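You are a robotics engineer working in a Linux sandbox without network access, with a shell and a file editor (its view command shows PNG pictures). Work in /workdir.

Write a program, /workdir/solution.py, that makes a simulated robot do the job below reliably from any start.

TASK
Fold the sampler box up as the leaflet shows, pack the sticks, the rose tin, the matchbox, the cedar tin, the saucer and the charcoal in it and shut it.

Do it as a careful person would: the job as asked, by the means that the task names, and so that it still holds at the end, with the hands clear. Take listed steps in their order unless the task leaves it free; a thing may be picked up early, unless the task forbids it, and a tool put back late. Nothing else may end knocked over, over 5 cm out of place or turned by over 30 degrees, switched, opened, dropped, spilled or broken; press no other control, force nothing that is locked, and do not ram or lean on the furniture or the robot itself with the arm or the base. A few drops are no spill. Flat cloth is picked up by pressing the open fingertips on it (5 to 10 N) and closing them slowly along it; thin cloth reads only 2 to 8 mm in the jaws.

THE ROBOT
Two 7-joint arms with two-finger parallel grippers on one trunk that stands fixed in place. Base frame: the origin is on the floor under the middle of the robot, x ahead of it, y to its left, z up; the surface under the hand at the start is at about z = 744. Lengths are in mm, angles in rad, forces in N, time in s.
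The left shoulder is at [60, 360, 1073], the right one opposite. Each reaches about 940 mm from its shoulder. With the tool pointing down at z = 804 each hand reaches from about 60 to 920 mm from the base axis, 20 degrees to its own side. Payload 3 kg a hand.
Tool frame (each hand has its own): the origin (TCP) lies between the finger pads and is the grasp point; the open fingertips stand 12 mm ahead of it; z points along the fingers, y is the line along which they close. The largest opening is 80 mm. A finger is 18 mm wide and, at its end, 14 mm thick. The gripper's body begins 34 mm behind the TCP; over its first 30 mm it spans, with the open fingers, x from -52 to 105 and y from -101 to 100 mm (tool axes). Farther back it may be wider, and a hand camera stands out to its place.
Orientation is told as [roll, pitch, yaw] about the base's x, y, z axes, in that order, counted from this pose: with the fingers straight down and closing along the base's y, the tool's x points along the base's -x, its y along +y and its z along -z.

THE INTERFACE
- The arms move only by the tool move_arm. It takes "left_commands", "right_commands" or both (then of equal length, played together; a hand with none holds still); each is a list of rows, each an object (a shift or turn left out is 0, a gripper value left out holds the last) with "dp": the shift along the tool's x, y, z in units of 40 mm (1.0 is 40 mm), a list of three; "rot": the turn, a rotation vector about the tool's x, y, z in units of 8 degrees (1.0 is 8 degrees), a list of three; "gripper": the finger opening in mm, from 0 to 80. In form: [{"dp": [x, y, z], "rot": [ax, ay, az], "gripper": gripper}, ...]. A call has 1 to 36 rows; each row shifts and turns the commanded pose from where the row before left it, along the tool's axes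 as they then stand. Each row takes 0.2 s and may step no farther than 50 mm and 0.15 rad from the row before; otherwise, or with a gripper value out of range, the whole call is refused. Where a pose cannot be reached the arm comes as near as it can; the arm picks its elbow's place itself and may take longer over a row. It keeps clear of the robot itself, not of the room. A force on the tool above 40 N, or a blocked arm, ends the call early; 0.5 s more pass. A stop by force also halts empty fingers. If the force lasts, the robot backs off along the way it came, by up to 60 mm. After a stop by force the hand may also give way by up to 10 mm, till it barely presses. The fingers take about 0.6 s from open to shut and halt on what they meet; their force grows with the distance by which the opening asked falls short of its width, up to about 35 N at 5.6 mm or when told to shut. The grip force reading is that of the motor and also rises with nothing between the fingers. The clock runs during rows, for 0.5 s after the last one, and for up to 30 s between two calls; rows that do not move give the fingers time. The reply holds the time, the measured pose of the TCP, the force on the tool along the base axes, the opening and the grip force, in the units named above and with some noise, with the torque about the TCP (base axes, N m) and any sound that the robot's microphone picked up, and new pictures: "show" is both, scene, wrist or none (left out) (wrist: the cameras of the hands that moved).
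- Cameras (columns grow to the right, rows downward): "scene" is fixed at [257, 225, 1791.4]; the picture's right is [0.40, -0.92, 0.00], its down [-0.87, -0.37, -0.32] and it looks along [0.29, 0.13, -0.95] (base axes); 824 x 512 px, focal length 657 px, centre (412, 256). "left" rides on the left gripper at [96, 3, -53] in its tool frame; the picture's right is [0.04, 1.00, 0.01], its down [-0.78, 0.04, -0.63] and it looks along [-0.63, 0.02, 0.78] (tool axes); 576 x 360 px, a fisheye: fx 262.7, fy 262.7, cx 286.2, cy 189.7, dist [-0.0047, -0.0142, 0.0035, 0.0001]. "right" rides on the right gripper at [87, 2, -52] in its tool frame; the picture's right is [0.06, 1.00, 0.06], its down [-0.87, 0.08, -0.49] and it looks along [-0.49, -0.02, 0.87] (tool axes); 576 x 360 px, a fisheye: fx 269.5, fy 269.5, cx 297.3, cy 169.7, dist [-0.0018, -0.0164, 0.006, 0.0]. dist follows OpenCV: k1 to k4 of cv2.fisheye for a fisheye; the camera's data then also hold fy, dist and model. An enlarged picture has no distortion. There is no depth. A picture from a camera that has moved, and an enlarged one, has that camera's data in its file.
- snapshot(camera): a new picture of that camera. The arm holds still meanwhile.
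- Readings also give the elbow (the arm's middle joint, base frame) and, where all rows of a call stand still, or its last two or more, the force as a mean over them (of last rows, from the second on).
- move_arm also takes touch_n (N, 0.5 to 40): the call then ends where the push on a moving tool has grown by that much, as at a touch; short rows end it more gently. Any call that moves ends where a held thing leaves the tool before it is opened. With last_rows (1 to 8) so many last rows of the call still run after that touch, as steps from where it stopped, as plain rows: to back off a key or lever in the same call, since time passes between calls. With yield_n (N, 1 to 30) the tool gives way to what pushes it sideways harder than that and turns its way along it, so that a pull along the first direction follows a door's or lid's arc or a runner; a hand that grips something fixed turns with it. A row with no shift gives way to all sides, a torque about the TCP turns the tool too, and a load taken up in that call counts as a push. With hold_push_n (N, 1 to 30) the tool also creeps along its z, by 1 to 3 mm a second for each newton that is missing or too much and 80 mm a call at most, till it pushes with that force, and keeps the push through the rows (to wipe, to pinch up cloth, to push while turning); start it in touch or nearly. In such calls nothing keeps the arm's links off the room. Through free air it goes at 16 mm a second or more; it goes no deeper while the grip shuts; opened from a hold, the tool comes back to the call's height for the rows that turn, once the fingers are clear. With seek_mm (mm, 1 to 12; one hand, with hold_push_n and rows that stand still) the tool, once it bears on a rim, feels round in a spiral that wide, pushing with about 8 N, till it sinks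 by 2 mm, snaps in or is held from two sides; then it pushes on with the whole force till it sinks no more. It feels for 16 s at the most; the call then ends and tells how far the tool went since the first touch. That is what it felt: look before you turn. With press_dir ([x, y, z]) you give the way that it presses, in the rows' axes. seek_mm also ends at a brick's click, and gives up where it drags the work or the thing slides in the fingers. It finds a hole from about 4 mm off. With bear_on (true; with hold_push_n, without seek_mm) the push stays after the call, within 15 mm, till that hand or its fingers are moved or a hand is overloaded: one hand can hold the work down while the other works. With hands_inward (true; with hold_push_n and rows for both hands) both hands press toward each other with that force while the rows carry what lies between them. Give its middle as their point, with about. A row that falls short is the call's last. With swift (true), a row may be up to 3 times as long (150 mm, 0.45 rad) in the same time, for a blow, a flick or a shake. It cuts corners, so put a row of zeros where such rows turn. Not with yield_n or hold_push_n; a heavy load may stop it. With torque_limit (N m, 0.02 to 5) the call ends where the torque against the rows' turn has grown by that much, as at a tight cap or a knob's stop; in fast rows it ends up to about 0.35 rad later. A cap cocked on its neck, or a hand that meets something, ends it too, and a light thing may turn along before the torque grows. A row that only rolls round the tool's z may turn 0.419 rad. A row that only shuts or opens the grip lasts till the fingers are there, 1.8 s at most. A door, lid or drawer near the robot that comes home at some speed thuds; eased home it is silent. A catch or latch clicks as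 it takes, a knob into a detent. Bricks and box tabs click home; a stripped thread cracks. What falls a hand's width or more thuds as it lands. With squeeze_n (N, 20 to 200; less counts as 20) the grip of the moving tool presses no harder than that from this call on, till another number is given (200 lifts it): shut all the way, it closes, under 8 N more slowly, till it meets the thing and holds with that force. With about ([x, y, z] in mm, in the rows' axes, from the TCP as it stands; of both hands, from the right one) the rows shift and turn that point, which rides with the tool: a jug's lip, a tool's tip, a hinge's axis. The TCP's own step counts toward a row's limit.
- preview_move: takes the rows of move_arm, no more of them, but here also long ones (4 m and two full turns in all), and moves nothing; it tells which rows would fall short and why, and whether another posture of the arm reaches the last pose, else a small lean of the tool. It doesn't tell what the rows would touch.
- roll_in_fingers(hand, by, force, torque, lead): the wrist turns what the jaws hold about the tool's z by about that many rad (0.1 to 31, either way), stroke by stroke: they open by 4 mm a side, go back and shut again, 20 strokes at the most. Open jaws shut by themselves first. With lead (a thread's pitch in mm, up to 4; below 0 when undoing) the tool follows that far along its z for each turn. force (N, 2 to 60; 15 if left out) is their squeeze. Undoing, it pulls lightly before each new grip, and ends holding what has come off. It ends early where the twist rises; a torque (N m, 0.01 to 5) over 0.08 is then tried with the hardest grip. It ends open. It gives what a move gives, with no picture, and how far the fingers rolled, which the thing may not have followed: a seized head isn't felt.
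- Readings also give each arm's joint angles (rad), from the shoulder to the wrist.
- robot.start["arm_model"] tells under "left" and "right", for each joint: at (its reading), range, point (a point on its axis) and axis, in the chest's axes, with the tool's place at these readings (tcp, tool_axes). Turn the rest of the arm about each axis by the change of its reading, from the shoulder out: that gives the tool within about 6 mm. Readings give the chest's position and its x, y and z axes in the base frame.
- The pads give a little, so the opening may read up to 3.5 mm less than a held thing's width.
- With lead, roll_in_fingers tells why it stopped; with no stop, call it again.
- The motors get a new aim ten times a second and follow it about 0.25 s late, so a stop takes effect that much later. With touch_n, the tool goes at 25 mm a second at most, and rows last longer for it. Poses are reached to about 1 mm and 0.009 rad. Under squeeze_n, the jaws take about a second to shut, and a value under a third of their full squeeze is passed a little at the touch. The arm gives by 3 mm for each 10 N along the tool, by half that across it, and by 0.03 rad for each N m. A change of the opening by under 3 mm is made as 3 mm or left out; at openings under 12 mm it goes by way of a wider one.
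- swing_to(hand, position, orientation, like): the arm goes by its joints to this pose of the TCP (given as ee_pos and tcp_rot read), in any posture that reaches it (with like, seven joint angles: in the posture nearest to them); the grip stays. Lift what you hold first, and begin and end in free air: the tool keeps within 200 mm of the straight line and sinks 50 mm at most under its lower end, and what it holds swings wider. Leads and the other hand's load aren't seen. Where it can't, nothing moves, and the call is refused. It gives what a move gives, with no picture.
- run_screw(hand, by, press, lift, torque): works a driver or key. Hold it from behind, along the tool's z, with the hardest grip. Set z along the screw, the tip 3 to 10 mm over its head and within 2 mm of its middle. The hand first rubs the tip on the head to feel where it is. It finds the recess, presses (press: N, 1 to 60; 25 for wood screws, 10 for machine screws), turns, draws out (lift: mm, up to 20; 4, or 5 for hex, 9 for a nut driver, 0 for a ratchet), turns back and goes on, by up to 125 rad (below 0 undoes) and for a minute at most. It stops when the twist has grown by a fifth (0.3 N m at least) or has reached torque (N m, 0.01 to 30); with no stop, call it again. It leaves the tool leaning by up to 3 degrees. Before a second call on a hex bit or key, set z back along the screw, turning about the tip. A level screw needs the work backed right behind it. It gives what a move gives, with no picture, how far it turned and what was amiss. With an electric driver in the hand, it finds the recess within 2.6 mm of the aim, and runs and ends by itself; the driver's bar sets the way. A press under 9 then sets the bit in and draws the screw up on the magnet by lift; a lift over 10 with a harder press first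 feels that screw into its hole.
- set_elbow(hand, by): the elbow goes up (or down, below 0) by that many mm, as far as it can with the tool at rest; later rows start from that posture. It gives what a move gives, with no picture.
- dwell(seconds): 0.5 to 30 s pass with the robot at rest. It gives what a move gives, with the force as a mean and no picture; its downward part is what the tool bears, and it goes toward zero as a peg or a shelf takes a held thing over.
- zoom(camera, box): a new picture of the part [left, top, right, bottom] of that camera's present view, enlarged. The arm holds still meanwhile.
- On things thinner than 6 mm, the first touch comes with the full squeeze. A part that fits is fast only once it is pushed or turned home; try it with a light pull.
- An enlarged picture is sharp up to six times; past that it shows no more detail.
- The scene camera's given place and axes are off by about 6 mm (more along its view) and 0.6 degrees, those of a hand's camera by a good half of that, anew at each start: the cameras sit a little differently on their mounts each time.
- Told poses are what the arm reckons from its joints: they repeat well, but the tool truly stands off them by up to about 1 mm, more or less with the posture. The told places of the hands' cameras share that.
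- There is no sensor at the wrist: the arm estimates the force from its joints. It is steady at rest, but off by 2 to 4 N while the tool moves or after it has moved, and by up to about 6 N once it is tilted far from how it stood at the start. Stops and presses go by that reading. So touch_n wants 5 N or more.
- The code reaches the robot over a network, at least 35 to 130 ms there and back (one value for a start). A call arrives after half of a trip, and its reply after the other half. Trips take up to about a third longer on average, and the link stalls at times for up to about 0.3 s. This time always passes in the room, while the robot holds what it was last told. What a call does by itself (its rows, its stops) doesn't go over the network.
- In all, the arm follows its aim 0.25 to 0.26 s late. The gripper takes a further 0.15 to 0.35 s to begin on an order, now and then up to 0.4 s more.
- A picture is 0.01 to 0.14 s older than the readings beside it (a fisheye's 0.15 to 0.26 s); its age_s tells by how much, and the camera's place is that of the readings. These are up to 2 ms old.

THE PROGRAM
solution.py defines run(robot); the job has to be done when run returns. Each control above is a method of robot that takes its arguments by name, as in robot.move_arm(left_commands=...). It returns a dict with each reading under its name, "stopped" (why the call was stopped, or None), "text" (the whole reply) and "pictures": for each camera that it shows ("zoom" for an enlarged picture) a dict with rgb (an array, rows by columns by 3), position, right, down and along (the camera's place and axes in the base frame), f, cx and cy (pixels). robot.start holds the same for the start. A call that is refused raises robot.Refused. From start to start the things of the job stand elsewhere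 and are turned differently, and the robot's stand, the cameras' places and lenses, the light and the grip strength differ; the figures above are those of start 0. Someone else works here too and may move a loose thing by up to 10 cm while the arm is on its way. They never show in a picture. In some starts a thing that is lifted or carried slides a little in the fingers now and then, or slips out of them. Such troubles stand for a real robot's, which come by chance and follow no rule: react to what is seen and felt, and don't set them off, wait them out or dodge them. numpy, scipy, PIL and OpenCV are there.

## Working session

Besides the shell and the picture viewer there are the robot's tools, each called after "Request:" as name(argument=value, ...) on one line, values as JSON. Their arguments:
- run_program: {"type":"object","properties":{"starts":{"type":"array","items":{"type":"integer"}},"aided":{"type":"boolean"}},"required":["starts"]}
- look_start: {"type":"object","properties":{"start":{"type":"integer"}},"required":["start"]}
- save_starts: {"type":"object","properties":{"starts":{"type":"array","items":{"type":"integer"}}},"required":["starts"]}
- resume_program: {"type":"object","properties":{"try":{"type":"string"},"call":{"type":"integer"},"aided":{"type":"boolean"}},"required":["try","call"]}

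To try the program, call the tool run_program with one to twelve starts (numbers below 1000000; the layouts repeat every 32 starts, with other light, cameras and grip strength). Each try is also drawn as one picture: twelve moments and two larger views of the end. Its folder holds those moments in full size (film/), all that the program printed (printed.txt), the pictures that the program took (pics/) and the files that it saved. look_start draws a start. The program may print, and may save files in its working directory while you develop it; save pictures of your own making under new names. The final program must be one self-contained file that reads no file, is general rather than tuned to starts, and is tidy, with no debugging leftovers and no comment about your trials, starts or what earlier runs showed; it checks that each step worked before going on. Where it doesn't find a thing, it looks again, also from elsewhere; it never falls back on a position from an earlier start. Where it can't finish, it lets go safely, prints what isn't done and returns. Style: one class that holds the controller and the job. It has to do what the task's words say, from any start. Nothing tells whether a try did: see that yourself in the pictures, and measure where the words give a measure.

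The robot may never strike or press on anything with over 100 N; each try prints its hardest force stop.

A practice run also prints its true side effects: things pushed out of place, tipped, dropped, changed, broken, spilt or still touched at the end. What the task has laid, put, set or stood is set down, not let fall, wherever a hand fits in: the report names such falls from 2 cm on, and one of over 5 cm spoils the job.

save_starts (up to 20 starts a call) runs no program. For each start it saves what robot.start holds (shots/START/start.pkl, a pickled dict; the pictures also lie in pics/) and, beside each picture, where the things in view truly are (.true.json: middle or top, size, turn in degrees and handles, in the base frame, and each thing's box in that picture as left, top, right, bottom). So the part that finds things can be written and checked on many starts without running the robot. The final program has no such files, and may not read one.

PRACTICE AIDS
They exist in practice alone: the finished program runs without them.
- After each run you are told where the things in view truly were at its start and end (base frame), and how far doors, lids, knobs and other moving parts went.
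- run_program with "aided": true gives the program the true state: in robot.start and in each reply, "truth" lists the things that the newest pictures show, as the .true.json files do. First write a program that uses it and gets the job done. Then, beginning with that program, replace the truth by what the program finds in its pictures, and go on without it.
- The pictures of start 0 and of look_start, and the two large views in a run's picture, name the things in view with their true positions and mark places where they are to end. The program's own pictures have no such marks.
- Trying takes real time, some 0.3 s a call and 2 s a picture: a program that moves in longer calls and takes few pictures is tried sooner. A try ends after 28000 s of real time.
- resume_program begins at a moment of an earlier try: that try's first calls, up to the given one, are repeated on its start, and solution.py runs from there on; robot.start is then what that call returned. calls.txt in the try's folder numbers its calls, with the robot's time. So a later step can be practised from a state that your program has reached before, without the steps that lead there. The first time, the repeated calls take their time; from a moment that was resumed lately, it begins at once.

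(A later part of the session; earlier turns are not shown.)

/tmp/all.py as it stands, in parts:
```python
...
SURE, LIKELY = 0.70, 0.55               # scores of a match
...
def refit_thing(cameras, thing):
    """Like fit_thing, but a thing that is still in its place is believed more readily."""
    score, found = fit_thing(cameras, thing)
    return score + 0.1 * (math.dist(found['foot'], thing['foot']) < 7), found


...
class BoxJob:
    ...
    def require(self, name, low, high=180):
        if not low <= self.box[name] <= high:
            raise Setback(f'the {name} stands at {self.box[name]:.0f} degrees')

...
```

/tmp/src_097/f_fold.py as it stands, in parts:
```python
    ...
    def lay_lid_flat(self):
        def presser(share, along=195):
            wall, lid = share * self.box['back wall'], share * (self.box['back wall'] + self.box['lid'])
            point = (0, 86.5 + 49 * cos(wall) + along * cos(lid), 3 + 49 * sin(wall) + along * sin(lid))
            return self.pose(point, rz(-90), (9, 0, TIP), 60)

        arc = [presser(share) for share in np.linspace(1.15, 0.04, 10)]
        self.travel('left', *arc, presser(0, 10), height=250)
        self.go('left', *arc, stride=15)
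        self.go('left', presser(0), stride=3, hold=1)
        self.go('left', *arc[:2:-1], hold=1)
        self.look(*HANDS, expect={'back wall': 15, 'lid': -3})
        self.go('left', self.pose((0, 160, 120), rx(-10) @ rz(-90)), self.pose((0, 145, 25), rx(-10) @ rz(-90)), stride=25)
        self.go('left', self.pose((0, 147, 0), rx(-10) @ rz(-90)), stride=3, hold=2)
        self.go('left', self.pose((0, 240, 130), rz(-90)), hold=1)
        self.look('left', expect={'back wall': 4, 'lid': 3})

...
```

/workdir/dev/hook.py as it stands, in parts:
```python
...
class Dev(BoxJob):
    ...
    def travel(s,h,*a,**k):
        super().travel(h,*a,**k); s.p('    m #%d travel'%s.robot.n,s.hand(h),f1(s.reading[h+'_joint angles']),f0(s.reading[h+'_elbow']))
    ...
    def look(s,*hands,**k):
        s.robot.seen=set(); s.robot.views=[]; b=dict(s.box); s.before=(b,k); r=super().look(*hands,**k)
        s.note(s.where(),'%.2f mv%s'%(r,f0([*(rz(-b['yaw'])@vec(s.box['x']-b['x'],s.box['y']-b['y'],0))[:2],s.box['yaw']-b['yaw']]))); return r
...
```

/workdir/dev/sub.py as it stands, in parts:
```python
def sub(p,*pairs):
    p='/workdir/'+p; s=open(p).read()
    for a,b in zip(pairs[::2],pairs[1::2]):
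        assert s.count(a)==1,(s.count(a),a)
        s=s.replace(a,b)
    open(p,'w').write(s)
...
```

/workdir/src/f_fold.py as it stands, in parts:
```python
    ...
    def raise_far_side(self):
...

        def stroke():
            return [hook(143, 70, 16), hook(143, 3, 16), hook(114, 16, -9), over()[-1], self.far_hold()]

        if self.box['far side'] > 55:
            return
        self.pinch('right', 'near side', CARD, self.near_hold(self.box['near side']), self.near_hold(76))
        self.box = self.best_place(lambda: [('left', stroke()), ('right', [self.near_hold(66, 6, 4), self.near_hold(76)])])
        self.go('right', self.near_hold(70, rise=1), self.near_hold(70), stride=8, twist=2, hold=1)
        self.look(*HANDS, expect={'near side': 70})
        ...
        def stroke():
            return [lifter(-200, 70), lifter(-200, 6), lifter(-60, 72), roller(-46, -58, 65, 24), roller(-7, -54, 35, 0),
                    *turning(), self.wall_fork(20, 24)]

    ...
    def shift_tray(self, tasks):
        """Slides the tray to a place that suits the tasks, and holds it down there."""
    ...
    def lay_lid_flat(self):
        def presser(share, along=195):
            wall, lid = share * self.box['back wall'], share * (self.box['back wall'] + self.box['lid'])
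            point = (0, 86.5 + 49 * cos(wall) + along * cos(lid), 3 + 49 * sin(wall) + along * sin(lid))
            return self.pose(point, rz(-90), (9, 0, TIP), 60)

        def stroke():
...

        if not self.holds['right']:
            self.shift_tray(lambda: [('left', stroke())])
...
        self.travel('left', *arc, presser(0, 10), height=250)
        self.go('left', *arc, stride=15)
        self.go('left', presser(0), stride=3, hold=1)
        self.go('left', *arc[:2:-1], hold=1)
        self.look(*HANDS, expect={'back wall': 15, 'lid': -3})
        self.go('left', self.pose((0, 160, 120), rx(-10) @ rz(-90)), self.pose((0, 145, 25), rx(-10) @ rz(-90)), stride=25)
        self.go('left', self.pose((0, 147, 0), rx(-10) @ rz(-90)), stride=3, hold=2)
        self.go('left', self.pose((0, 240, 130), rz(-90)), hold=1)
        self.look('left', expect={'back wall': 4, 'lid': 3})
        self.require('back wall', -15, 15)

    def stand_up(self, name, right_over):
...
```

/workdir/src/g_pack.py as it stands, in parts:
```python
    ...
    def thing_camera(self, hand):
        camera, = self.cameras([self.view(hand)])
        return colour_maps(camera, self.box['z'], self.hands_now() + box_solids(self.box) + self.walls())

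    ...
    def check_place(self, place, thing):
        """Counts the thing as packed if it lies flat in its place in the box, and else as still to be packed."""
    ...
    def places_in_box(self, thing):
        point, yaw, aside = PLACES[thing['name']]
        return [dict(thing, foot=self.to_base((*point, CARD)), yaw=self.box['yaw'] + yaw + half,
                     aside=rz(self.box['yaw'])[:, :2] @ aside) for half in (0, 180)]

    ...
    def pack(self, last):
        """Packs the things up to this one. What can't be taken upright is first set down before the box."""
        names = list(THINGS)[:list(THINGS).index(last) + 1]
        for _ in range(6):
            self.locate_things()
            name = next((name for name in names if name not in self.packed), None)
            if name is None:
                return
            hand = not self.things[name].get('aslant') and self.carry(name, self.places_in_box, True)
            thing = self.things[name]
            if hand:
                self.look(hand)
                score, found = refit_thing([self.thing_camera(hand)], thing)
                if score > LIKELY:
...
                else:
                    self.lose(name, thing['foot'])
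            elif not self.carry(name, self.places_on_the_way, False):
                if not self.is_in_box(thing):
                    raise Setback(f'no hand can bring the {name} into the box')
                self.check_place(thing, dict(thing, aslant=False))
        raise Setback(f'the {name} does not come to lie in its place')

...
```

```bash
cd /workdir && dev/py <<'EOF'
from sub import *
sub('src/f_fold.py',
"""        arc = [presser(share) for share in np.linspace(1.15, 0.04, 10)]
        self.travel('left', *arc, presser(0, 10), height=250)
""",
"""        def stroke():
            return [presser(share) for share in np.linspace(1.15, 0.04, 10)]

        if not self.holds['right']:
            self.shift_tray(lambda: [('left', stroke())])
        arc = stroke()
        self.travel('left', *arc, presser(0, 10), height=250)
""",
"""        self.look('left', expect={'back wall': 4, 'lid': 3})
""",
"""        self.look('left', expect={'back wall': 4, 'lid': 3})
        self.require('back wall', -15, 15)
""")
sub('src/g_pack.py',
"""                self.look(hand)
                score, found = refit_thing([self.thing_camera(hand)], thing)
                if score > LIKELY:
                    self.check_place(thing, found)
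""",
"""                self.look(hand)
                score, found = refit_thing([self.thing_camera(hand)], thing)
                if score > LIKELY:
                    self.check_place(self.places_in_box(thing)[0], found)
""")
EOF
git status 2>/dev/null | head -3; grep -n "require('back wall'" src/*.py; cat dev/hook.py
```

```text
src/f_fold.py:351:        self.require('back wall', 70)
src/f_fold.py:377:        self.require('back wall', -15, 15)


# ---- dev only ----
import pickle, time, traceback, sys
np.set_printoptions(suppress=True, precision=1, linewidth=200)
STATE=None; STOP=None; MAXFAIL=3
TN={'near side':'left side','far side':'right side','near front ear':'left front ear','far front ear':'right front ear','near back ear':'left back ear','far back ear':'right back ear','near wing':'left lid wing','far wing':'right lid wing','flap':'lid flap'}
SH={n:''.join(w[0] for w in n.split()).upper() if ' ' in n else n for n in HINGES}; SH['far wing']='FWg'; SH['near wing']='NWg'
f1=lambda v:'['+' '.join('%.1f'%x for x in v)+']'
f0=lambda v:'['+' '.join('%.0f'%x for x in v)+']'
class Counted:
    def __init__(s,robot,n): s._r=robot; s.n=n; s.start=robot.start; s.Refused=robot.Refused; s.truth={}; s.seen=set(); s.take(robot.start); s.log=open('log.txt','w')
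    def p(s,*a): print(*a,file=s.log,flush=True)
    def take(s,r):
        for t in r.get('truth') or []: s.truth[t['name']]=t; s.seen.add(t['name'])
    def __getattr__(s,k):
        f=getattr(s._r,k)
        def g(**kw):
            s.n+=1
            pre=s.__dict__.get('last',s.start)
            try: r=f(**kw)
            except s.Refused as e: s.p('  ! refused',k,str(e)[:200]); raise
            s.take(r)
            if 'left_joint angles' in r: s.last=r
            if k=='move_arm' and 'arms' in s.__dict__ and not r['stopped']:
                for h in HANDS:
                    rows=kw.get(h+'_commands')
                    if not rows: continue
                    arm=s.arms[h]; q=vec(*pre[h+'_joint angles'])[None]; p,R=[a[0] for a in forward(arm,q)[:2]]
                    for row in rows:
                        p=p+R@vec(*row['dp'])*40; R=R@rotation(np.radians(8*vec(*row['rot'])))
                        if any(row['dp']) or any(row['rot']): q=solve(arm,q,(p,R),2)[0]
                    if abs(q[0]-r[h+'_joint angles']).max()>0.12: s.p('  ! DRIFT #%d'%s.n,h[0],pre[h+'_joint angles'],'pred',q[0].round(2).tolist(),'got',r[h+'_joint angles'])
            if k in ('move_arm','swing_to'):
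                extra=[l for l in r['text'].split('\n') if not l.startswith(('time','left_','right_','chest','left joints','right joints','stops so far','stopped in'))]
                if extra: s.p('  ! #%d'%s.n,str(extra)[:260])
            return r
        return g
class Dev(BoxJob):
    def p(s,*a): s.robot.p(*a)
    def where(s):
        f=sys._getframe(2)
        while f.f_code.co_name in ('go','grip','move','travel','touch','release','close_on'): f=f.f_back
        return '%s:%d'%(f.f_code.co_name[:14],f.f_lineno-f.f_code.co_firstlineno)
    def hand(s,h):
        p,R=s.measured(h); return '%s%s F%s w%.1f'%(h[0],f0(s.to_box(p+R[:,2]*12)),f0(rz(-s.box['yaw'])@s.force(h)),s.opening(h))
    def move(s,left=(),right=(),**k):
        try: return super().move(left,right,**k)
        finally: s.p('    m #%d'%s.robot.n,s.where(),*[s.hand(h) for h,w in zip(HANDS,(left,right)) if w or np.linalg.norm(s.force(h))>7],'c%.0f'%clearance(*[balls(s.arms[h],s.joints(h)[None]) for h in HANDS])[0])
    def travel(s,h,*a,**k):
        super().travel(h,*a,**k); s.p('    m #%d travel'%s.robot.n,s.hand(h),f1(s.reading[h+'_joint angles']),f0(s.reading[h+'_elbow']))
    def view(s,name,picture=None):
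        v=super().view(name,picture); s.robot.views=getattr(s.robot,'__dict__').get('views',[])+[v]; return v
    def note(s,tag,extra=''):
        T=s.robot.truth; seen=s.robot.seen; o=[]
        if 'sampler box' in seen:
            t=T['sampler box']; o.append('err%s y%.1f'%(f1(s.to_box(vec(*t['centre']))-(0,0,1.5)),t['yaw']-s.box['yaw'])+(' TILT%d'%t['tilt'] if t['tilt'] else ''))
        for n in HINGES:
            k='sampler box '+TN.get(n,n); t=T[k]['now'] if k in seen else None
            shown=s.robot.__dict__.setdefault('shown',{}); old=shown.get(n,(0,0)); cur=(s.box[n],old[1] if t is None else t)
            if max(abs(cur[0]-old[0]),abs(cur[1]-old[1]))>2.5: shown[n]=cur; o.append('%s=%.0f'%(SH[n],s.box[n])+('' if t is not None and abs(t-s.box[n])<1.6 else '?' if t is None else '(%.0f)'%t))
        s.p('  L #%d'%s.robot.n,tag,extra,*o)
        V=s.robot.__dict__.get('views',[]); ims=[]
        for v in V:
            cam=corrected(v,s.errors[v['name']]); im=v['rgb'].copy(); ids,px,nr,kind=expected_edges(cam,s.box,v['blockers']); off=seek_edges(v,px,nr,kind,np.full(len(px),4.))
            for p,o_ in zip(px,off): cv2.circle(im,tuple(np.int32(p*16).tolist()),14,(0,255,0) if abs(o_)<3 else (0,80,255),-1,shift=4)
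            cv2.putText(im,'%d %s'%(s.robot.n,tag),(4,14),0,.5,(255,255,0),1); ims.append(cv2.resize(im,(576,360)))
        if ims: cv2.imwrite('fit%03d.jpg'%s.robot.n,np.hstack(ims[-4:])[:,:,::-1])
        if V: pickle.dump(dict(views=[{k:x for k,x in v.items() if k not in ('materials','brightness')} for v in V],box=s.box,before=getattr(s,'before',None),errors=s.errors,edge=s.edge,truth={k:T[k] for k in seen}),open('look%03d.pkl'%s.robot.n,'wb'))
        s.robot.views=[]; s.robot.seen=set()
    def look(s,*hands,**k):
        s.robot.seen=set(); s.robot.views=[]; b=dict(s.box); s.before=(b,k); r=super().look(*hands,**k)
        s.note(s.where(),'%.2f mv%s'%(r,f0([*(rz(-b['yaw'])@vec(s.box['x']-b['x'],s.box['y']-b['y'],0))[:2],s.box['yaw']-b['yaw']]))); return r
    def terr(s,t):
        T=s.robot.truth.get(t['name'])
        if not T or t['name'] not in s.robot.seen: return t['name'][:3]+'?'
        return t['name'][:3]+f1(rz(-s.box['yaw'])@(vec(*T['centre'])-t['foot']-(0,0,t['size'][2]/2)))+('' if is_round(t) else 'y%.0f'%wrap(T['yaw']-t['yaw'],180))+(' TILT%d'%T['tilt'] if T['tilt'] else '')
    def keep(s,kind,**k):
        V=s.robot.__dict__.get('views',[])
        if V: pickle.dump(dict(view={a:x for a,x in s.cameras(V[-1:])[0].items() if a not in ('materials','brightness')},box=s.box,truth={a:s.robot.truth[a] for a in s.robot.seen},**k),open('%s%03d.pkl'%(kind,s.robot.n),'wb'))
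        s.robot.views=[]; s.robot.seen=set()
    def spot_things(s,names):
        try: super().spot_things(names)
        finally: s.p('  S #%d'%s.robot.n,*[s.terr(s.things[n]) for n in names if n in s.things]); s.keep('spot')
    def look_at(s,h,seen):
        s.robot.seen=set(); t=seen
        try: t=super().look_at(h,seen); return t
        finally: s.p('  A #%d'%s.robot.n,h[0],s.terr(t),'mv%.0f'%np.linalg.norm(t['foot']-seen['foot'])); s.keep('at',seen=seen,thing=t)
    def close_on(s,h,*a,**k):
        super().close_on(h,*a,**k); s.took=s.measured(h)
    def slide_in_hand(s,h,taken):
        s.robot.seen=set(); o=super().slide_in_hand(h,taken); t=taken[1]; p,R=s.measured(h); Q=R@s.took[1].T
        held=dict(t,foot=p+Q@(t['foot']-s.took[0]),yaw=t['yaw']+np.degrees(rotvec(Q)[2]))
        s.p('  H #%d'%s.robot.n,f1(rz(-s.box['yaw'])@o),s.terr(dict(held,foot=held['foot']+o)),'w%.1f'%s.opening(h)); s.keep('held',thing=held,pose=s.measured(h)); return o
    def report(s,name,e):
        print(name,e); s.p('!! SETBACK',str(e)[:150],[(f.name,f.lineno) for f in traceback.extract_tb(e.__traceback__)[1:] if f.lineno<Counted.take.__code__.co_firstlineno][:4])
        if s.box: s.peek('setback',*HANDS,'scene')
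        s.fails=getattr(s,'fails',0)+1
        if s.fails>MAXFAIL: raise RuntimeError('dev stop')
    def pack(s,n):
        super().pack(n); C={t['name']:t for t in s.contents()}; s.p('  P #%d'%s.robot.n,f1(s.packed[n]['foot'][:2]-PLACES[n][0]),*[s.terr(C[k]) for k in (s.packed if len(s.packed)==6 else [n])]); s.keep('packed',things=C)
    def find_astray(s,n):
        s.robot.seen=set(); s.robot.views=[]; d=s.astray[n]; t0=time.time()
        try: super().find_astray(n)
        finally:
            t=s.things.get(n); s.p('  F #%d'%s.robot.n,n,'%.0fs'%(time.time()-t0),*([s.terr(t),f0(s.to_box(t['foot'])),f0(t['size']),t.get('aslant')] if t else ['not found']))
            pickle.dump(dict(views=[{a:x for a,x in c.items() if a not in ('materials','brightness')} for c in s.cameras(s.robot.views)],job={a:b for a,b in s.__dict__.items() if a not in ('robot','reading')},dropped=d,truth={a:s.robot.truth[a] for a in s.robot.seen}),open('astray%03d.pkl'%s.robot.n,'wb')); s.robot.views=[]
    def survey(s):
        super().survey(); s.note('survey','edge %.0f skew %.1f leaf %.0f'%(s.from_edge(),s.box['yaw']-s.edge[1],s.leaflet)+('(%s)'%f0(s.on_table(vec(*s.robot.truth['box leaflet']['centre']))[:2]-(0,210)) if 'box leaflet' in s.robot.truth else ''))
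def run(robot):
    st=pickle.loads(STATE) if STATE else None
    robot=Counted(robot,st['n'] if st else 0); states={}
    if st: job=Dev.__new__(Dev); job.__dict__.update(st['job']); job.robot=robot; job.reading=robot.start; job.arms['right']['wall'],=job.walls()[1]
    else: job=Dev(robot)
    t0=time.time(); robot.arms=job.arms; job.__dict__.setdefault('clicks',0); job.__dict__.setdefault('leeway',0); job.__dict__.setdefault('astray',{})
    if isinstance(job.packed,list): L=job.packed; job.packed={}; [job.check_place(job.things[n],job.things[n]) for n in L]
    job.__dict__.setdefault('loose',[n for n in HINGES if n not in LOCKED])
    try:
        for k,(name,step) in enumerate(job.steps().items()):
            key=name.replace(' the ',' ').replace(' ','_')
            if st and key!=st['next'] and not states: continue
            if k and (states or not st): job.reading=robot.dwell(seconds=0.5)
            states[robot.n]=pickle.dumps(dict(n=robot.n,next=key,job={a:b for a,b in job.__dict__.items() if a not in ('robot','reading')}))
            robot.p('==',key,'MARK',robot.n,'%.0fs'%(time.time()-t0))
            if key==STOP: break
            if not job.attempt(name,step): raise RuntimeError('gave up')
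        else:
            job.reading=robot.dwell(seconds=0.5); robot.p('== END MARK',robot.n,'%.0fs'%(time.time()-t0))
            states[robot.n]=pickle.dumps(dict(n=robot.n,next=None,job={a:b for a,b in job.__dict__.items() if a not in ('robot','reading')}))
    except Exception as e:
        robot.p('!! FAIL',repr(e),[(f.name,f.lineno) for f in traceback.extract_tb(e.__traceback__)[1:]])
        for h in HANDS: robot.p('  ! q',h,job.reading[h+'_joint angles'])
        robot.views=[]; robot.seen=set(); [job.view(n) for n in (*HANDS,'scene')]; job.note('fail')
    finally: pickle.dump(states,open('states.pkl','wb'))
def peek(s,tag,*cams):
    s.robot.seen=set(); s.robot.views=[]; [s.view(c) for c in cams or HANDS]; s.note(tag)
Dev.peek=peek
```

```bash
cd /workdir && cat runs/09[0-7]*/log.txt runs/089*/log.txt | grep -E '^  P ' | python3 -c "
import sys,re,math
v=[]
for l in sys.stdin:
    m=re.search(r'\[(-?[\d.]+) (-?[\d.]+)\]',l); v.append(math.hypot(float(m[1]),float(m[2])))
v.sort(); print(len(v), [round(x,1) for x in v[-15:]], v[len(v)//2])
"; cd dev && (OMP_NUM_THREADS=1 timeout 560 python3 t_dry.py $(seq 0 15) > /tmp/dry_a.txt 2>&1 & OMP_NUM_THREADS=1 timeout 560 python3 t_dry.py $(seq 16 31) > /tmp/dry_b.txt 2>&1; wait); cut -c1-170 /tmp/dry_a.txt /tmp/dry_b.txt
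```

```text
248 [2.8, 2.8, 2.9, 3.0, 3.1, 3.2, 3.3, 3.3, 3.5, 3.5, 3.7, 3.8, 4.0, 4.2, 6.3] 1.3152946437965907
0 632s ro,sa,95.,55.,145,95,145,120,95/-24,120.,Lst,Lst,ro,Lma,Lma,Lce,sa,Lch near wing:SINKl-2  the flap:jumpl-7  the flap:SINKl-57
1 565s ch,95..........,st,ro,ma,ce,ce,sa,ch
2 570s ce,95...,120,95..,200..,st,ro,ma,ce,sa,ch,ch  far side:elbow-1
3 600s 95,95/-8,95,145.,95..,200..,st,ro,ma,ce,ce,sa,sa,ch,ch near side:platr-6 ront ears:limr-1 ront ears:SINKr-28 ront wall:SINKr-3
4 611s sa,ch,95..........,st,ro,ro,ma,ce,ce,sa,ch
5 589s ce,95..........,st,ro,ro,ma,ma,ce,sa,ch  rose tin:limr-7
6 527s 95,145,95........,st,ro,ma,ce,sa,ch
7 612s st,sa,ch,95.......,120..,st,ro,ma,ma,ce,sa,ch  far side:elbow-1
8 568s ro,ce,95...,75......,st,ro,ma,ce,sa,ch
9 547s ma,95,145,95.....,145..,st,ro,ma,ce,sa,ch
10 556s 95,145,95.....,145..,st,ro,ma,ma,ce,sa,sa,ch ront ears:limr-4 ront wall:SINKr-16
11 617s st,ce,95..........,st,ro,ro,ma,ce,sa,sa,ch  rose tin:limr-1
12 567s ro,95..........,st,ro,ma,ce,sa,ch,ch near side:clear-2
13 525s 95...,120,95..,200..,st,ro,ma,ce,sa,ch
14 567s ch,95..........,st,ro,ma,ce,ce,sa,ch  far side:elbow-1
15 566s sa,ch,95.......,145..,st,ro,ma,ce,sa,ch
16 570s ch,75.......,120..,st,ro,ma,ma,ce,sa,ch back ears:liml-6
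17 547s st,95.......,170..,st,ro,ma,ce,sa,ch  far side:elbow-1
18 548s ma,95...,170,95,170,120,200..,st,ro,ma,ce,sa,ch near wing:SINKl-8
19 550s ma,95,145,95........,st,ro,ma,ce,sa,ch
20 566s ma,ce,95.......,120..,st,ro,ma,ce,sa,ch ear space:elbow-1 near wing:selfl-2
21 548s 95..........,st,ro,ma,ce,sa,ch,ch  far side:elbow-1
22 627s Lch,95...,145,95,145,120,170..,Lst,Lro,ro,Lma,Lma,Lce,Lsa,Lch,Lch :wall-10 ear space:SINKl-19 near side:SINKl-16 near wing:clear-8 near wing:SINKl-210  the flap:l
23 572s ma,95.......,200..,st,ro,ma,ce,ce,sa,ch  far side:elbow-2
24 588s ma,sa,95.......,120..,st,ro,ma,ce,sa,ch,ch ear space:elbow-1 near side:leafr-5
25 527s 95,120,95.,170,95,145,120,200..,st,ro,ma,ce,sa,ch ront ears:elbow-1
26 590s ce,ch,95,145,95,120,170,95,145,120,200..,st,st,ro,ma,ce,sa,ch he sticks:limr-0
27 545s ro,95..........,st,ro,ma,ce,sa,ch  far side:elbow-1
28 546s sa,95.......,170..,st,ro,ma,ce,sa,ch back ears:jumpl-17 back ears:SINKl-10
29 564s ma,95..........,st,ro,ma,ma,ce,sa,ch ront ears:elbow-1
30 549s 95,75..,95...,145..,st,ro,ma,ma,ce,sa,ch  far side:elbow-1 ront ears:elbow-1 near wing:selfl-3
31 545s 95.......,120..,st,ro,ma,ce,ce,sa,ch
```

```bash
cd /workdir && dev/build final && wc solution.py && python3 -m pyflakes solution.py 2>&1 | head; rm -rf /tmp/src_105; cp -r src /tmp/src_105; df -h /workdir | tail -1
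```

```text
  2144  13424 113569 solution.py
python3.13: No module named pyflakes
/dev/vda        252G   11G   71G  14% /
```

Request:
run_program(starts=[374,353,352,355,371,357,359,361,363,367,373,378])

```text
start 374: the program ran to its end; ended at 796 s after 517 calls; force stops 0; side effects: none; picture: runs/105_start374/film.png
truly, at the start (base frame, mm): sampler box middle [486.0, 349.0, 745.0], turned 44.0 degrees; sticks middle [644.0, 44.0, 753.0], turned 113.0 degrees; sampler box inside top [485.0, 350.0, 746.0], turned 44.0 degrees; rose tin middle [891.0, 226.0, 754.0], turned 49.0 degrees; matchbox middle [795.0, 66.0, 751.0], turned -48.0 degrees; cedar tin middle [567.0, -2.0, 754.0], turned -19.0 degrees; saucer middle [777.0, 210.0, 751.0], turned 104.0 degrees; charcoal middle [686.0, 164.0, 753.0], turned 143.0 degrees; sampler box back wall middle [408.0, 429.0, 745.0], turned to -0.0 degrees (shut 90.0, open 0.0); sampler box right side middle [566.0, 426.0, 745.0], turned to 0.0 degrees (shut 90.0, open 0.0); sampler box right back ear middle [489.0, 506.0, 745.0], turned to 0.0 degrees (shut 90.0, open 0.0); sampler box left side middle [406.0, 272.0, 745.0], turned to 0.0 degrees (shut 90.0, open 0.0); sampler box left back ear middle [329.0, 351.0, 745.0], turned to 0.0 degrees (shut 90.0, open 0.0); sampler box front wall middle [563.0, 269.0, 745.0], turned to -0.0 degrees (shut 90.0, open 0.0); sampler box lid middle [335.0, 505.0, 745.0], turned to 0.0 degrees (shut 90.0, open 0.0); sampler box right front ear middle [644.0, 345.0, 745.0], turned to -0.0 degrees (shut 90.0, open 0.0)
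truly, at the end (base frame, mm): sampler box inside top [587.0, 246.0, 746.0], turned 31.0 degrees; sampler box back wall middle [543.0, 320.0, 769.0], turned to 87.6 degrees (shut 90.0, open 0.0); box leaflet middle [712.0, 518.0, 876.0], turned -58.0 degrees; sampler box left back ear middle [495.0, 286.0, 769.0], turned to 89.5 degrees (shut 90.0, open 0.0); yellow leaf bowl middle [231.0, 817.0, 758.0], turned -43.0 degrees; pink leaf bowl middle [303.0, 863.0, 758.0], turned -93.0 degrees; sampler box lid middle [585.0, 251.0, 790.0], turned to 94.7 degrees (shut 90.0, open 0.0); sampler box left lid wing middle [516.0, 207.0, 771.0], turned to 93.1 degrees (shut 90.0, open 0.0); sampler box left front ear middle [582.0, 144.0, 769.0], turned to 89.6 degrees (shut 90.0, open 0.0); sampler box left side middle [514.0, 200.0, 769.0], turned to 89.6 degrees (shut 90.0, open 0.0); sampler box right side middle [662.0, 289.0, 769.0], turned to 89.6 degrees (shut 90.0, open 0.0)
truly, parts that move: sampler box back wall turns from 90 (shut) to 0 (open) degrees: -0 at the start, -2.4 to 90.5 on the way, 87.6 at the end; sampler box right side turns from 90 (shut) to 0 (open) degrees: 0 at the start, 0 to 134.3 on the way, 89.6 at the end; sampler box right back ear turns from 90 (shut) to 0 (open) degrees: 0 at the start, -0.1 to 90.1 on the way, 89.5 at the end; sampler box left side turns from 90 (shut) to 0 (open) degrees: 0 at the start, 0 to 132.4 on the way, 89.6 at the end; sampler box left back ear turns from 90 (shut) to 0 (open) degrees: 0 at the start, 0 to 90.6 on the way, 89.5 at the end; sampler box front wall turns from 90 (shut) to 0 (open) degrees: -0 at the start, -0 to 91.2 on the way, 89.4 at the end; sampler box lid turns from 90 (shut) to 0 (open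) degrees: 0 at the start, 0 to 94.7 on the way, 94.7 at the end; sampler box right front ear turns from 90 (shut) to 0 (open) degrees: -0 at the start, -0.1 to 106.4 on the way, 89.6 at the end

start 353: the program ran to its end; ended at 758 s after 522 calls; force stops 0; side effects: none; picture: runs/105_start353/film.png
truly, at the start (base frame, mm): sampler box middle [647.0, -2.0, 736.0], turned 7.0 degrees; sticks middle [604.0, -395.0, 744.0], turned -86.0 degrees; sampler box inside top [647.0, 0.0, 737.0], turned 7.0 degrees; rose tin middle [692.0, -256.0, 745.0], turned -1.0 degrees; matchbox middle [768.0, -254.0, 742.0], turned 21.0 degrees; cedar tin middle [909.0, -230.0, 745.0], turned -18.0 degrees; saucer middle [818.0, -310.0, 743.0], turned 98.0 degrees; charcoal middle [626.0, -246.0, 744.0], turned 111.0 degrees; sampler box left back ear middle [524.0, 95.0, 736.0], turned to 0.0 degrees (shut 90.0, open 0.0); sampler box left side middle [537.0, -15.0, 736.0], turned to 0.0 degrees (shut 90.0, open 0.0); sampler box left lid wing middle [521.0, 205.0, 736.0], turned to 0.0 degrees (shut 90.0, open 0.0); sampler box back wall middle [634.0, 109.0, 736.0], turned to -0.0 degrees (shut 90.0, open 0.0); sampler box left front ear middle [551.0, -127.0, 736.0], turned to -0.0 degrees (shut 90.0, open 0.0); sampler box lid middle [622.0, 214.0, 736.0], turned to 0.0 degrees (shut 90.0, open 0.0); sampler box front wall middle [661.0, -112.0, 736.0], turned to -0.0 degrees (shut 90.0, open 0.0); sampler box right back ear middle [744.0, 121.0, 736.0], turned to 0.0 degrees (shut 90.0, open 0.0)
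truly, at the end (base frame, mm): sampler box middle [600.0, -9.0, 736.0], turned 5.0 degrees; sampler box left front ear middle [550.0, -98.0, 761.0], turned to 89.6 degrees (shut 90.0, open 0.0); yellow leaf bowl middle [626.0, 556.0, 749.0], turned -70.0 degrees; sampler box wall top middle [607.0, -93.0, 785.0], turned to 88.1 degrees (shut 90.0, open 0.0); sampler box front wall middle [608.0, -96.0, 761.0], turned to 89.4 degrees (shut 90.0, open 0.0); sampler box inner wall middle [607.0, -89.0, 761.0], turned to 91.1 degrees (shut 90.0, open 0.0); sampler box lid flap middle [607.0, -84.0, 758.0], turned to 84.9 degrees (shut 90.0, open 0.0); sampler box left side middle [513.0, -17.0, 761.0], turned to 89.6 degrees (shut 90.0, open 0.0); sampler box left lid wing middle [519.0, -12.0, 762.0], turned to 93.3 degrees (shut 90.0, open 0.0); sampler box lid middle [599.0, -2.0, 782.0], turned to 94.7 degrees (shut 90.0, open 0.0); blue pond dish middle [646.0, 729.0, 749.0], turned -85.0 degrees; pink leaf bowl middle [711.0, 564.0, 749.0], turned -120.0 degrees; sampler box left back ear middle [533.0, 68.0, 761.0], turned to 89.6 degrees (shut 90.0, open 0.0); sampler box right side middle [686.0, -1.0, 761.0], turned to 89.6 degrees (shut 90.0, open 0.0)
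truly, parts that move: sampler box left back ear turns from 90 (shut) to 0 (open) degrees: 0 at the start, 0 to 91.4 on the way, 89.6 at the end; sampler box left side turns from 90 (shut) to 0 (open) degrees: 0 at the start, 0 to 133.2 on the way, 89.6 at the end; sampler box left lid wing turns from 90 (shut) to 0 (open) degrees: 0 at the start, 0 to 172 on the way, 93.3 at the end; sampler box back wall turns from 90 (shut) to 0 (open) degrees: -0 at the start, -2.4 to 90.5 on the way, 87.6 at the end; sampler box left front ear turns from 90 (shut) to 0 (open) degrees: -0 at the start, -0 to 107.8 on the way, 89.6 at the end; sampler box lid turns from 90 (shut) to 0 (open) degrees: 0 at the start, 0 to 94.7 on the way, 94.7 at the end; sampler box front wall turns from 90 (shut) to 0 (open) degrees: -0 at the start, -0 to 90.8 on the way, 89.4 at the end; sampler box right back ear turns from 90 (shut) to 0 (open) degrees: 0 at the start, -0.2 to 90.1 on the way, 89.6 at the end
fold the front wall: the front wall stands at -2 degrees

start 352: the program ran to its end; ended at 780 s after 517 calls; force stops 0; side effects: none; picture: runs/105_start352/film.png
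truly, at the start (base frame, mm): sampler box middle [468.0, 395.0, 745.0], turned 27.0 degrees; sticks middle [680.0, 169.0, 754.0], turned 29.0 degrees; sampler box inside top [467.0, 397.0, 747.0], turned 27.0 degrees; rose tin middle [628.0, 216.0, 755.0], turned 141.0 degrees; matchbox middle [824.0, 107.0, 752.0], turned -174.0 degrees; cedar tin middle [808.0, 287.0, 755.0], turned 36.0 degrees; saucer middle [576.0, 147.0, 752.0], turned 100.0 degrees; charcoal middle [704.0, 75.0, 754.0], turned 122.0 degrees; sampler box left side middle [369.0, 345.0, 745.0], turned to 0.0 degrees (shut 90.0, open 0.0); sampler box left back ear middle [318.0, 443.0, 745.0], turned to 0.0 degrees (shut 90.0, open 0.0); sampler box back wall middle [417.0, 494.0, 745.0], turned to -0.0 degrees (shut 90.0, open 0.0); sampler box left front ear middle [420.0, 245.0, 745.0], turned to -0.0 degrees (shut 90.0, open 0.0); sampler box front wall middle [518.0, 296.0, 745.0], turned to -0.0 degrees (shut 90.0, open 0.0); sampler box wall top middle [531.0, 271.0, 745.0], turned to -0.0 degrees (shut 90.0, open 0.0); sampler box right side middle [567.0, 446.0, 745.0], turned to 0.0 degrees (shut 90.0, open 0.0); sampler box inner wall middle [544.0, 247.0, 745.0], turned to 0.0 degrees (shut 90.0, open 0.0)
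truly, at the end (base frame, mm): sampler box back wall middle [484.0, 340.0, 770.0], turned to 87.6 degrees (shut 90.0, open 0.0); box leaflet middle [694.0, 560.0, 877.0], turned -55.0 degrees; sampler box left back ear middle [438.0, 302.0, 770.0], turned to 89.5 degrees (shut 90.0, open 0.0); sampler box lid middle [531.0, 274.0, 791.0], turned to 94.7 degrees (shut 90.0, open 0.0); sampler box right side middle [606.0, 319.0, 770.0], turned to 89.6 degrees (shut 90.0, open 0.0); sampler box left lid wing middle [466.0, 225.0, 772.0], turned to 92.9 degrees (shut 90.0, open 0.0); sampler box left side middle [464.0, 218.0, 770.0], turned to 89.6 degrees (shut 90.0, open 0.0); pink leaf bowl middle [266.0, 883.0, 759.0], turned -90.0 degrees; sampler box left front ear middle [536.0, 167.0, 770.0], turned to 89.6 degrees (shut 90.0, open 0.0); sampler box wall top middle [583.0, 200.0, 795.0], turned to 87.1 degrees (shut 90.0, open 0.0)
truly, parts that move: sampler box left side turns from 90 (shut) to 0 (open) degrees: 0 at the start, 0 to 133.5 on the way, 89.6 at the end; sampler box left back ear turns from 90 (shut) to 0 (open) degrees: 0 at the start, 0 to 90.4 on the way, 89.5 at the end; sampler box back wall turns from 90 (shut) to 0 (open) degrees: -0 at the start, -2.4 to 90.5 on the way, 87.6 at the end; sampler box left front ear turns from 90 (shut) to 0 (open) degrees: -0 at the start, -0 to 108.3 on the way, 89.6 at the end; sampler box front wall turns from 90 (shut) to 0 (open) degrees: -0 at the start, -0 to 90.8 on the way, 89.4 at the end; sampler box wall top turns from 90 (shut) to 0 (open) degrees: -0 at the start, -0 to 98.8 on the way, 87.1 at the end; sampler box right side turns from 90 (shut) to 0 (open) degrees: 0 at the start, 0 to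 134.6 on the way, 89.6 at the end; sampler box inner wall turns from 90 (shut) to 0 (open) degrees: 0 at the start, 0 to 108.5 on the way, 92 at the end

start 355: the program ran to its end; ended at 880 s after 573 calls; force stops 1, the hardest at 40 N; side effects: none; picture: runs/105_start355/film.png
truly, at the start (base frame, mm): sampler box middle [411.0, 17.0, 733.0], turned -2.0 degrees; sticks middle [441.0, -325.0, 741.0], turned -124.0 degrees; sampler box inside top [411.0, 19.0, 734.0], turned -2.0 degrees; rose tin middle [621.0, -443.0, 742.0], turned -10.0 degrees; matchbox middle [635.0, -351.0, 739.0], turned 47.0 degrees; cedar tin middle [318.0, -318.0, 742.0], turned 91.0 degrees; saucer middle [295.0, -252.0, 740.0], turned 175.0 degrees; charcoal middle [549.0, -322.0, 741.0], turned -64.0 degrees; box leaflet middle [688.0, -54.0, 864.0], turned -98.0 degrees; sampler box right side middle [522.0, 13.0, 733.0], turned to 0.0 degrees (shut 90.0, open 0.0); sampler box right front ear middle [518.0, -100.0, 733.0], turned to -0.0 degrees (shut 90.0, open 0.0); sampler box right back ear middle [526.0, 123.0, 733.0], turned to 0.0 degrees (shut 90.0, open 0.0); sampler box inner wall middle [405.0, -150.0, 733.0], turned to -0.0 degrees (shut 90.0, open 0.0); sampler box front wall middle [407.0, -94.0, 733.0], turned to -0.0 degrees (shut 90.0, open 0.0); sampler box wall top middle [406.0, -122.0, 733.0], turned to -0.0 degrees (shut 90.0, open 0.0); sampler box back wall middle [415.0, 128.0, 733.0], turned to -0.0 degrees (shut 90.0, open 0.0)
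truly, at the end (base frame, mm): sampler box middle [464.0, -77.0, 733.0], turned -9.0 degrees; sampler box inside top [464.0, -76.0, 734.0], turned -9.0 degrees; sampler box wall top middle [451.0, -160.0, 782.0], turned to 88.4 degrees (shut 90.0, open 0.0); green leaf bowl middle [426.0, 500.0, 746.0], turned -118.0 degrees; sampler box front wall middle [451.0, -163.0, 758.0], turned to 89.4 degrees (shut 90.0, open 0.0); sampler box inner wall middle [452.0, -156.0, 758.0], turned to 90.8 degrees (shut 90.0, open 0.0); sampler box lid flap middle [452.0, -152.0, 755.0], turned to 85.0 degrees (shut 90.0, open 0.0); yellow leaf bowl middle [518.0, 487.0, 746.0], turned -83.0 degrees; sampler box left front ear middle [394.0, -151.0, 758.0], turned to 89.6 degrees (shut 90.0, open 0.0); sampler box lid middle [465.0, -70.0, 779.0], turned to 94.7 degrees (shut 90.0, open 0.0); sampler box right side middle [550.0, -91.0, 758.0], turned to 89.6 degrees (shut 90.0, open 0.0); pink leaf bowl middle [602.0, 475.0, 746.0], turned -133.0 degrees; sampler box left lid wing middle [385.0, -60.0, 760.0], turned to 92.7 degrees (shut 90.0, open 0.0); sampler box left side middle [379.0, -64.0, 758.0], turned to 89.6 degrees (shut 90.0, open 0.0); box leaflet middle [688.0, -54.0, 864.0], turned -98.0 degrees; sampler box back wall middle [478.0, 9.0, 758.0], turned to 87.6 degrees (shut 90.0, open 0.0)
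truly, parts that move: sampler box right side turns from 90 (shut) to 0 (open) degrees: 0 at the start, 0 to 133.8 on the way, 89.6 at the end; sampler box right front ear turns from 90 (shut) to 0 (open) degrees: -0 at the start, -0.1 to 90.8 on the way, 89.6 at the end; sampler box right back ear turns from 90 (shut) to 0 (open) degrees: 0 at the start, -0.1 to 90.2 on the way, 89.6 at the end; sampler box inner wall turns from 90 (shut) to 0 (open) degrees: -0 at the start, -0 to 107.8 on the way, 90.8 at the end; sampler box front wall turns from 90 (shut) to 0 (open) degrees: -0 at the start, -0.2 to 90.5 on the way, 89.4 at the end; sampler box wall top turns from 90 (shut) to 0 (open) degrees: -0 at the start, -0 to 98.8 on the way, 88.4 at the end; sampler box back wall turns from 90 (shut) to 0 (open) degrees: -0 at the start, -2.4 to 90.5 on the way, 87.6 at the end; sampler box lid turns from 90 (shut) to 0 (open) degrees: 0 at the start, -1.7 to 94.7 on the way, 94.7 at the end
raise the near side: stopped in row 7 (left hand): the force on the tool passed its limit at 40 N (the readings are from after the stop); the commanded pose is now the measured one
pack the sticks: something slipped out of the fingers

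start 371: the program ran to its end; ended at 192 s after 119 calls; force stops 0; side effects: sampler right side is still touched; picture: runs/105_start371/film.png
truly, at the start (base frame, mm): sampler box middle [532.0, -71.0, 739.0], turned -15.0 degrees; sticks middle [502.0, -562.0, 748.0], turned -30.0 degrees; sampler box inside top [532.0, -69.0, 741.0], turned -15.0 degrees; rose tin middle [621.0, -539.0, 749.0], turned 9.0 degrees; matchbox middle [434.0, -312.0, 746.0], turned 71.0 degrees; cedar tin middle [674.0, -407.0, 749.0], turned 176.0 degrees; saucer middle [564.0, -415.0, 746.0], turned -179.0 degrees; charcoal middle [598.0, -336.0, 748.0], turned -97.0 degrees; sampler box left side middle [424.0, -41.0, 739.0], turned to 0.0 degrees (shut 90.0, open 0.0); sampler box left front ear middle [395.0, -150.0, 739.0], turned to -0.0 degrees (shut 90.0, open 0.0); sampler box left back ear middle [454.0, 66.0, 739.0], turned to 0.0 degrees (shut 90.0, open 0.0); sampler box front wall middle [502.0, -178.0, 739.0], turned to -0.0 degrees (shut 90.0, open 0.0); sampler box back wall middle [561.0, 37.0, 739.0], turned to -0.0 degrees (shut 90.0, open 0.0); sampler box wall top middle [495.0, -205.0, 739.0], turned to -0.0 degrees (shut 90.0, open 0.0); sampler box inner wall middle [488.0, -231.0, 739.0], turned to 0.0 degrees (shut 90.0, open 0.0); sampler box left lid wing middle [492.0, 169.0, 739.0], turned to 0.0 degrees (shut 90.0, open 0.0)
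truly, at the end (base frame, mm): sampler box middle [475.0, -67.0, 739.0], turned -4.0 degrees; sticks middle [502.0, -562.0, 748.0], turned -30.0 degrees; sampler box inside top [475.0, -65.0, 741.0], turned -4.0 degrees; rose tin middle [621.0, -539.0, 749.0], turned 9.0 degrees; matchbox middle [499.0, -334.0, 746.0], turned -5.0 degrees; cedar tin middle [674.0, -407.0, 749.0], turned 176.0 degrees; saucer middle [564.0, -415.0, 746.0], turned -179.0 degrees; charcoal middle [598.0, -336.0, 748.0], turned -97.0 degrees; sampler box right back ear middle [572.0, 37.0, 764.0], turned to -0.5 degrees (shut 90.0, open 0.0); sampler box right side middle [563.0, -74.0, 764.0], turned to 84.5 degrees (shut 90.0, open 0.0); sampler box back wall middle [483.0, 44.0, 739.0], turned to -0.0 degrees (shut 90.0, open 0.0); sampler box left front ear middle [372.0, -172.0, 762.0], turned to -0.0 degrees (shut 90.0, open 0.0); sampler box right lid wing middle [591.0, 145.0, 739.0], turned to 0.2 degrees (shut 90.0, open 0.0); sampler box front wall middle [467.0, -178.0, 739.0], turned to 0.1 degrees (shut 90.0, open 0.0); sampler box wall top middle [465.0, -206.0, 739.0], turned to 0.6 degrees (shut 90.0, open 0.0); sampler box inner wall middle [463.0, -233.0, 740.0], turned to 0.3 degrees (shut 90.0, open 0.0)
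truly, parts that move: sampler box left side turns from 90 (shut) to 0 (open) degrees: 0 at the start, 0 to 133.3 on the way, 69.4 at the end; sampler box left front ear turns from 90 (shut) to 0 (open) degrees: -0 at the start, -0 to -0 on the way, -0 at the end; sampler box left back ear turns from 90 (shut) to 0 (open) degrees: 0 at the start, 0 to 1.3 on the way, 0.1 at the end; sampler box front wall turns from 90 (shut) to 0 (open) degrees: -0 at the start, -0 to 2 on the way, 0.1 at the end; sampler box back wall turns from 90 (shut) to 0 (open) degrees: -0 at the start, -2.1 to 0.1 on the way, -0 at the end; sampler box wall top turns from 90 (shut) to 0 (open) degrees: -0 at the start, -0 to 0.6 on the way, 0.6 at the end; sampler box inner wall turns from 90 (shut) to 0 (open) degrees: 0 at the start, 0 to 0.3 on the way, 0.3 at the end; sampler box left lid wing turns from 90 (shut) to 0 (open) degrees: 0 at the start, 0 to 0 on the way, 0 at the end
raise the far side: the right hand fell short
raise the far side: the right hand fell short
raise the far side: the right hand fell short
raise the far side: the right hand fell short
raise the far side: the right hand fell short
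Not done: raise the far side, fold the front ears, fold the front wall, fold the back ears, raise the back wall, lay the lid flat, fold the far wing, fold the near wing, fold the flap, set the box ready, pack the sticks, pack the rose tin, pack the matchbox, pack the cedar tin, pack the saucer, pack the charcoal, shut the lid.

start 357: the program ran to its end; ended at 771 s after 511 calls; force stops 0; side effects: none; picture: runs/105_start357/film.png
truly, at the start (base frame, mm): sampler box middle [628.0, -4.0, 745.0], turned 7.0 degrees; sticks middle [615.0, -410.0, 753.0], turned 106.0 degrees; sampler box inside top [628.0, -2.0, 746.0], turned 7.0 degrees; rose tin middle [890.0, -255.0, 754.0], turned 114.0 degrees; matchbox middle [860.0, -369.0, 751.0], turned 131.0 degrees; cedar tin middle [698.0, -233.0, 754.0], turned 121.0 degrees; saucer middle [589.0, -306.0, 752.0], turned 10.0 degrees; charcoal middle [679.0, -399.0, 753.0], turned -5.0 degrees; sampler box back wall middle [615.0, 107.0, 745.0], turned to -0.0 degrees (shut 90.0, open 0.0); sampler box left side middle [518.0, -17.0, 745.0], turned to 0.0 degrees (shut 90.0, open 0.0); sampler box left back ear middle [505.0, 93.0, 745.0], turned to 0.0 degrees (shut 90.0, open 0.0); sampler box right side middle [739.0, 9.0, 745.0], turned to 0.0 degrees (shut 90.0, open 0.0); sampler box right back ear middle [725.0, 119.0, 745.0], turned to 0.0 degrees (shut 90.0, open 0.0); sampler box front wall middle [641.0, -114.0, 745.0], turned to -0.0 degrees (shut 90.0, open 0.0); sampler box lid middle [602.0, 212.0, 745.0], turned to 0.0 degrees (shut 90.0, open 0.0); sampler box left front ear middle [531.0, -129.0, 745.0], turned to -0.0 degrees (shut 90.0, open 0.0)
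truly, at the end (base frame, mm): sampler box inside top [577.0, -29.0, 746.0], turned 6.0 degrees; green leaf bowl middle [482.0, 532.0, 758.0], turned -103.0 degrees; yellow leaf bowl middle [575.0, 544.0, 758.0], turned -68.0 degrees; sampler box left front ear middle [529.0, -120.0, 770.0], turned to 89.6 degrees (shut 90.0, open 0.0); sampler box wall top middle [586.0, -114.0, 794.0], turned to 87.8 degrees (shut 90.0, open 0.0); sampler box front wall middle [586.0, -117.0, 770.0], turned to 89.4 degrees (shut 90.0, open 0.0); sampler box inner wall middle [586.0, -110.0, 770.0], turned to 91.4 degrees (shut 90.0, open 0.0); sampler box lid flap middle [585.0, -106.0, 767.0], turned to 84.9 degrees (shut 90.0, open 0.0); sampler box left side middle [491.0, -40.0, 770.0], turned to 89.6 degrees (shut 90.0, open 0.0); sampler box left lid wing middle [496.0, -35.0, 771.0], turned to 92.9 degrees (shut 90.0, open 0.0); blue pond dish middle [588.0, 717.0, 758.0], turned -83.0 degrees; pink leaf bowl middle [659.0, 556.0, 758.0], turned -118.0 degrees; sampler box lid middle [576.0, -24.0, 791.0], turned to 94.7 degrees (shut 90.0, open 0.0); sampler box left back ear middle [509.0, 46.0, 770.0], turned to 89.6 degrees (shut 90.0, open 0.0); sampler box right side middle [663.0, -22.0, 770.0], turned to 89.6 degrees (shut 90.0, open 0.0); sampler box back wall middle [568.0, 56.0, 770.0], turned to 87.6 degrees (shut 90.0, open 0.0)
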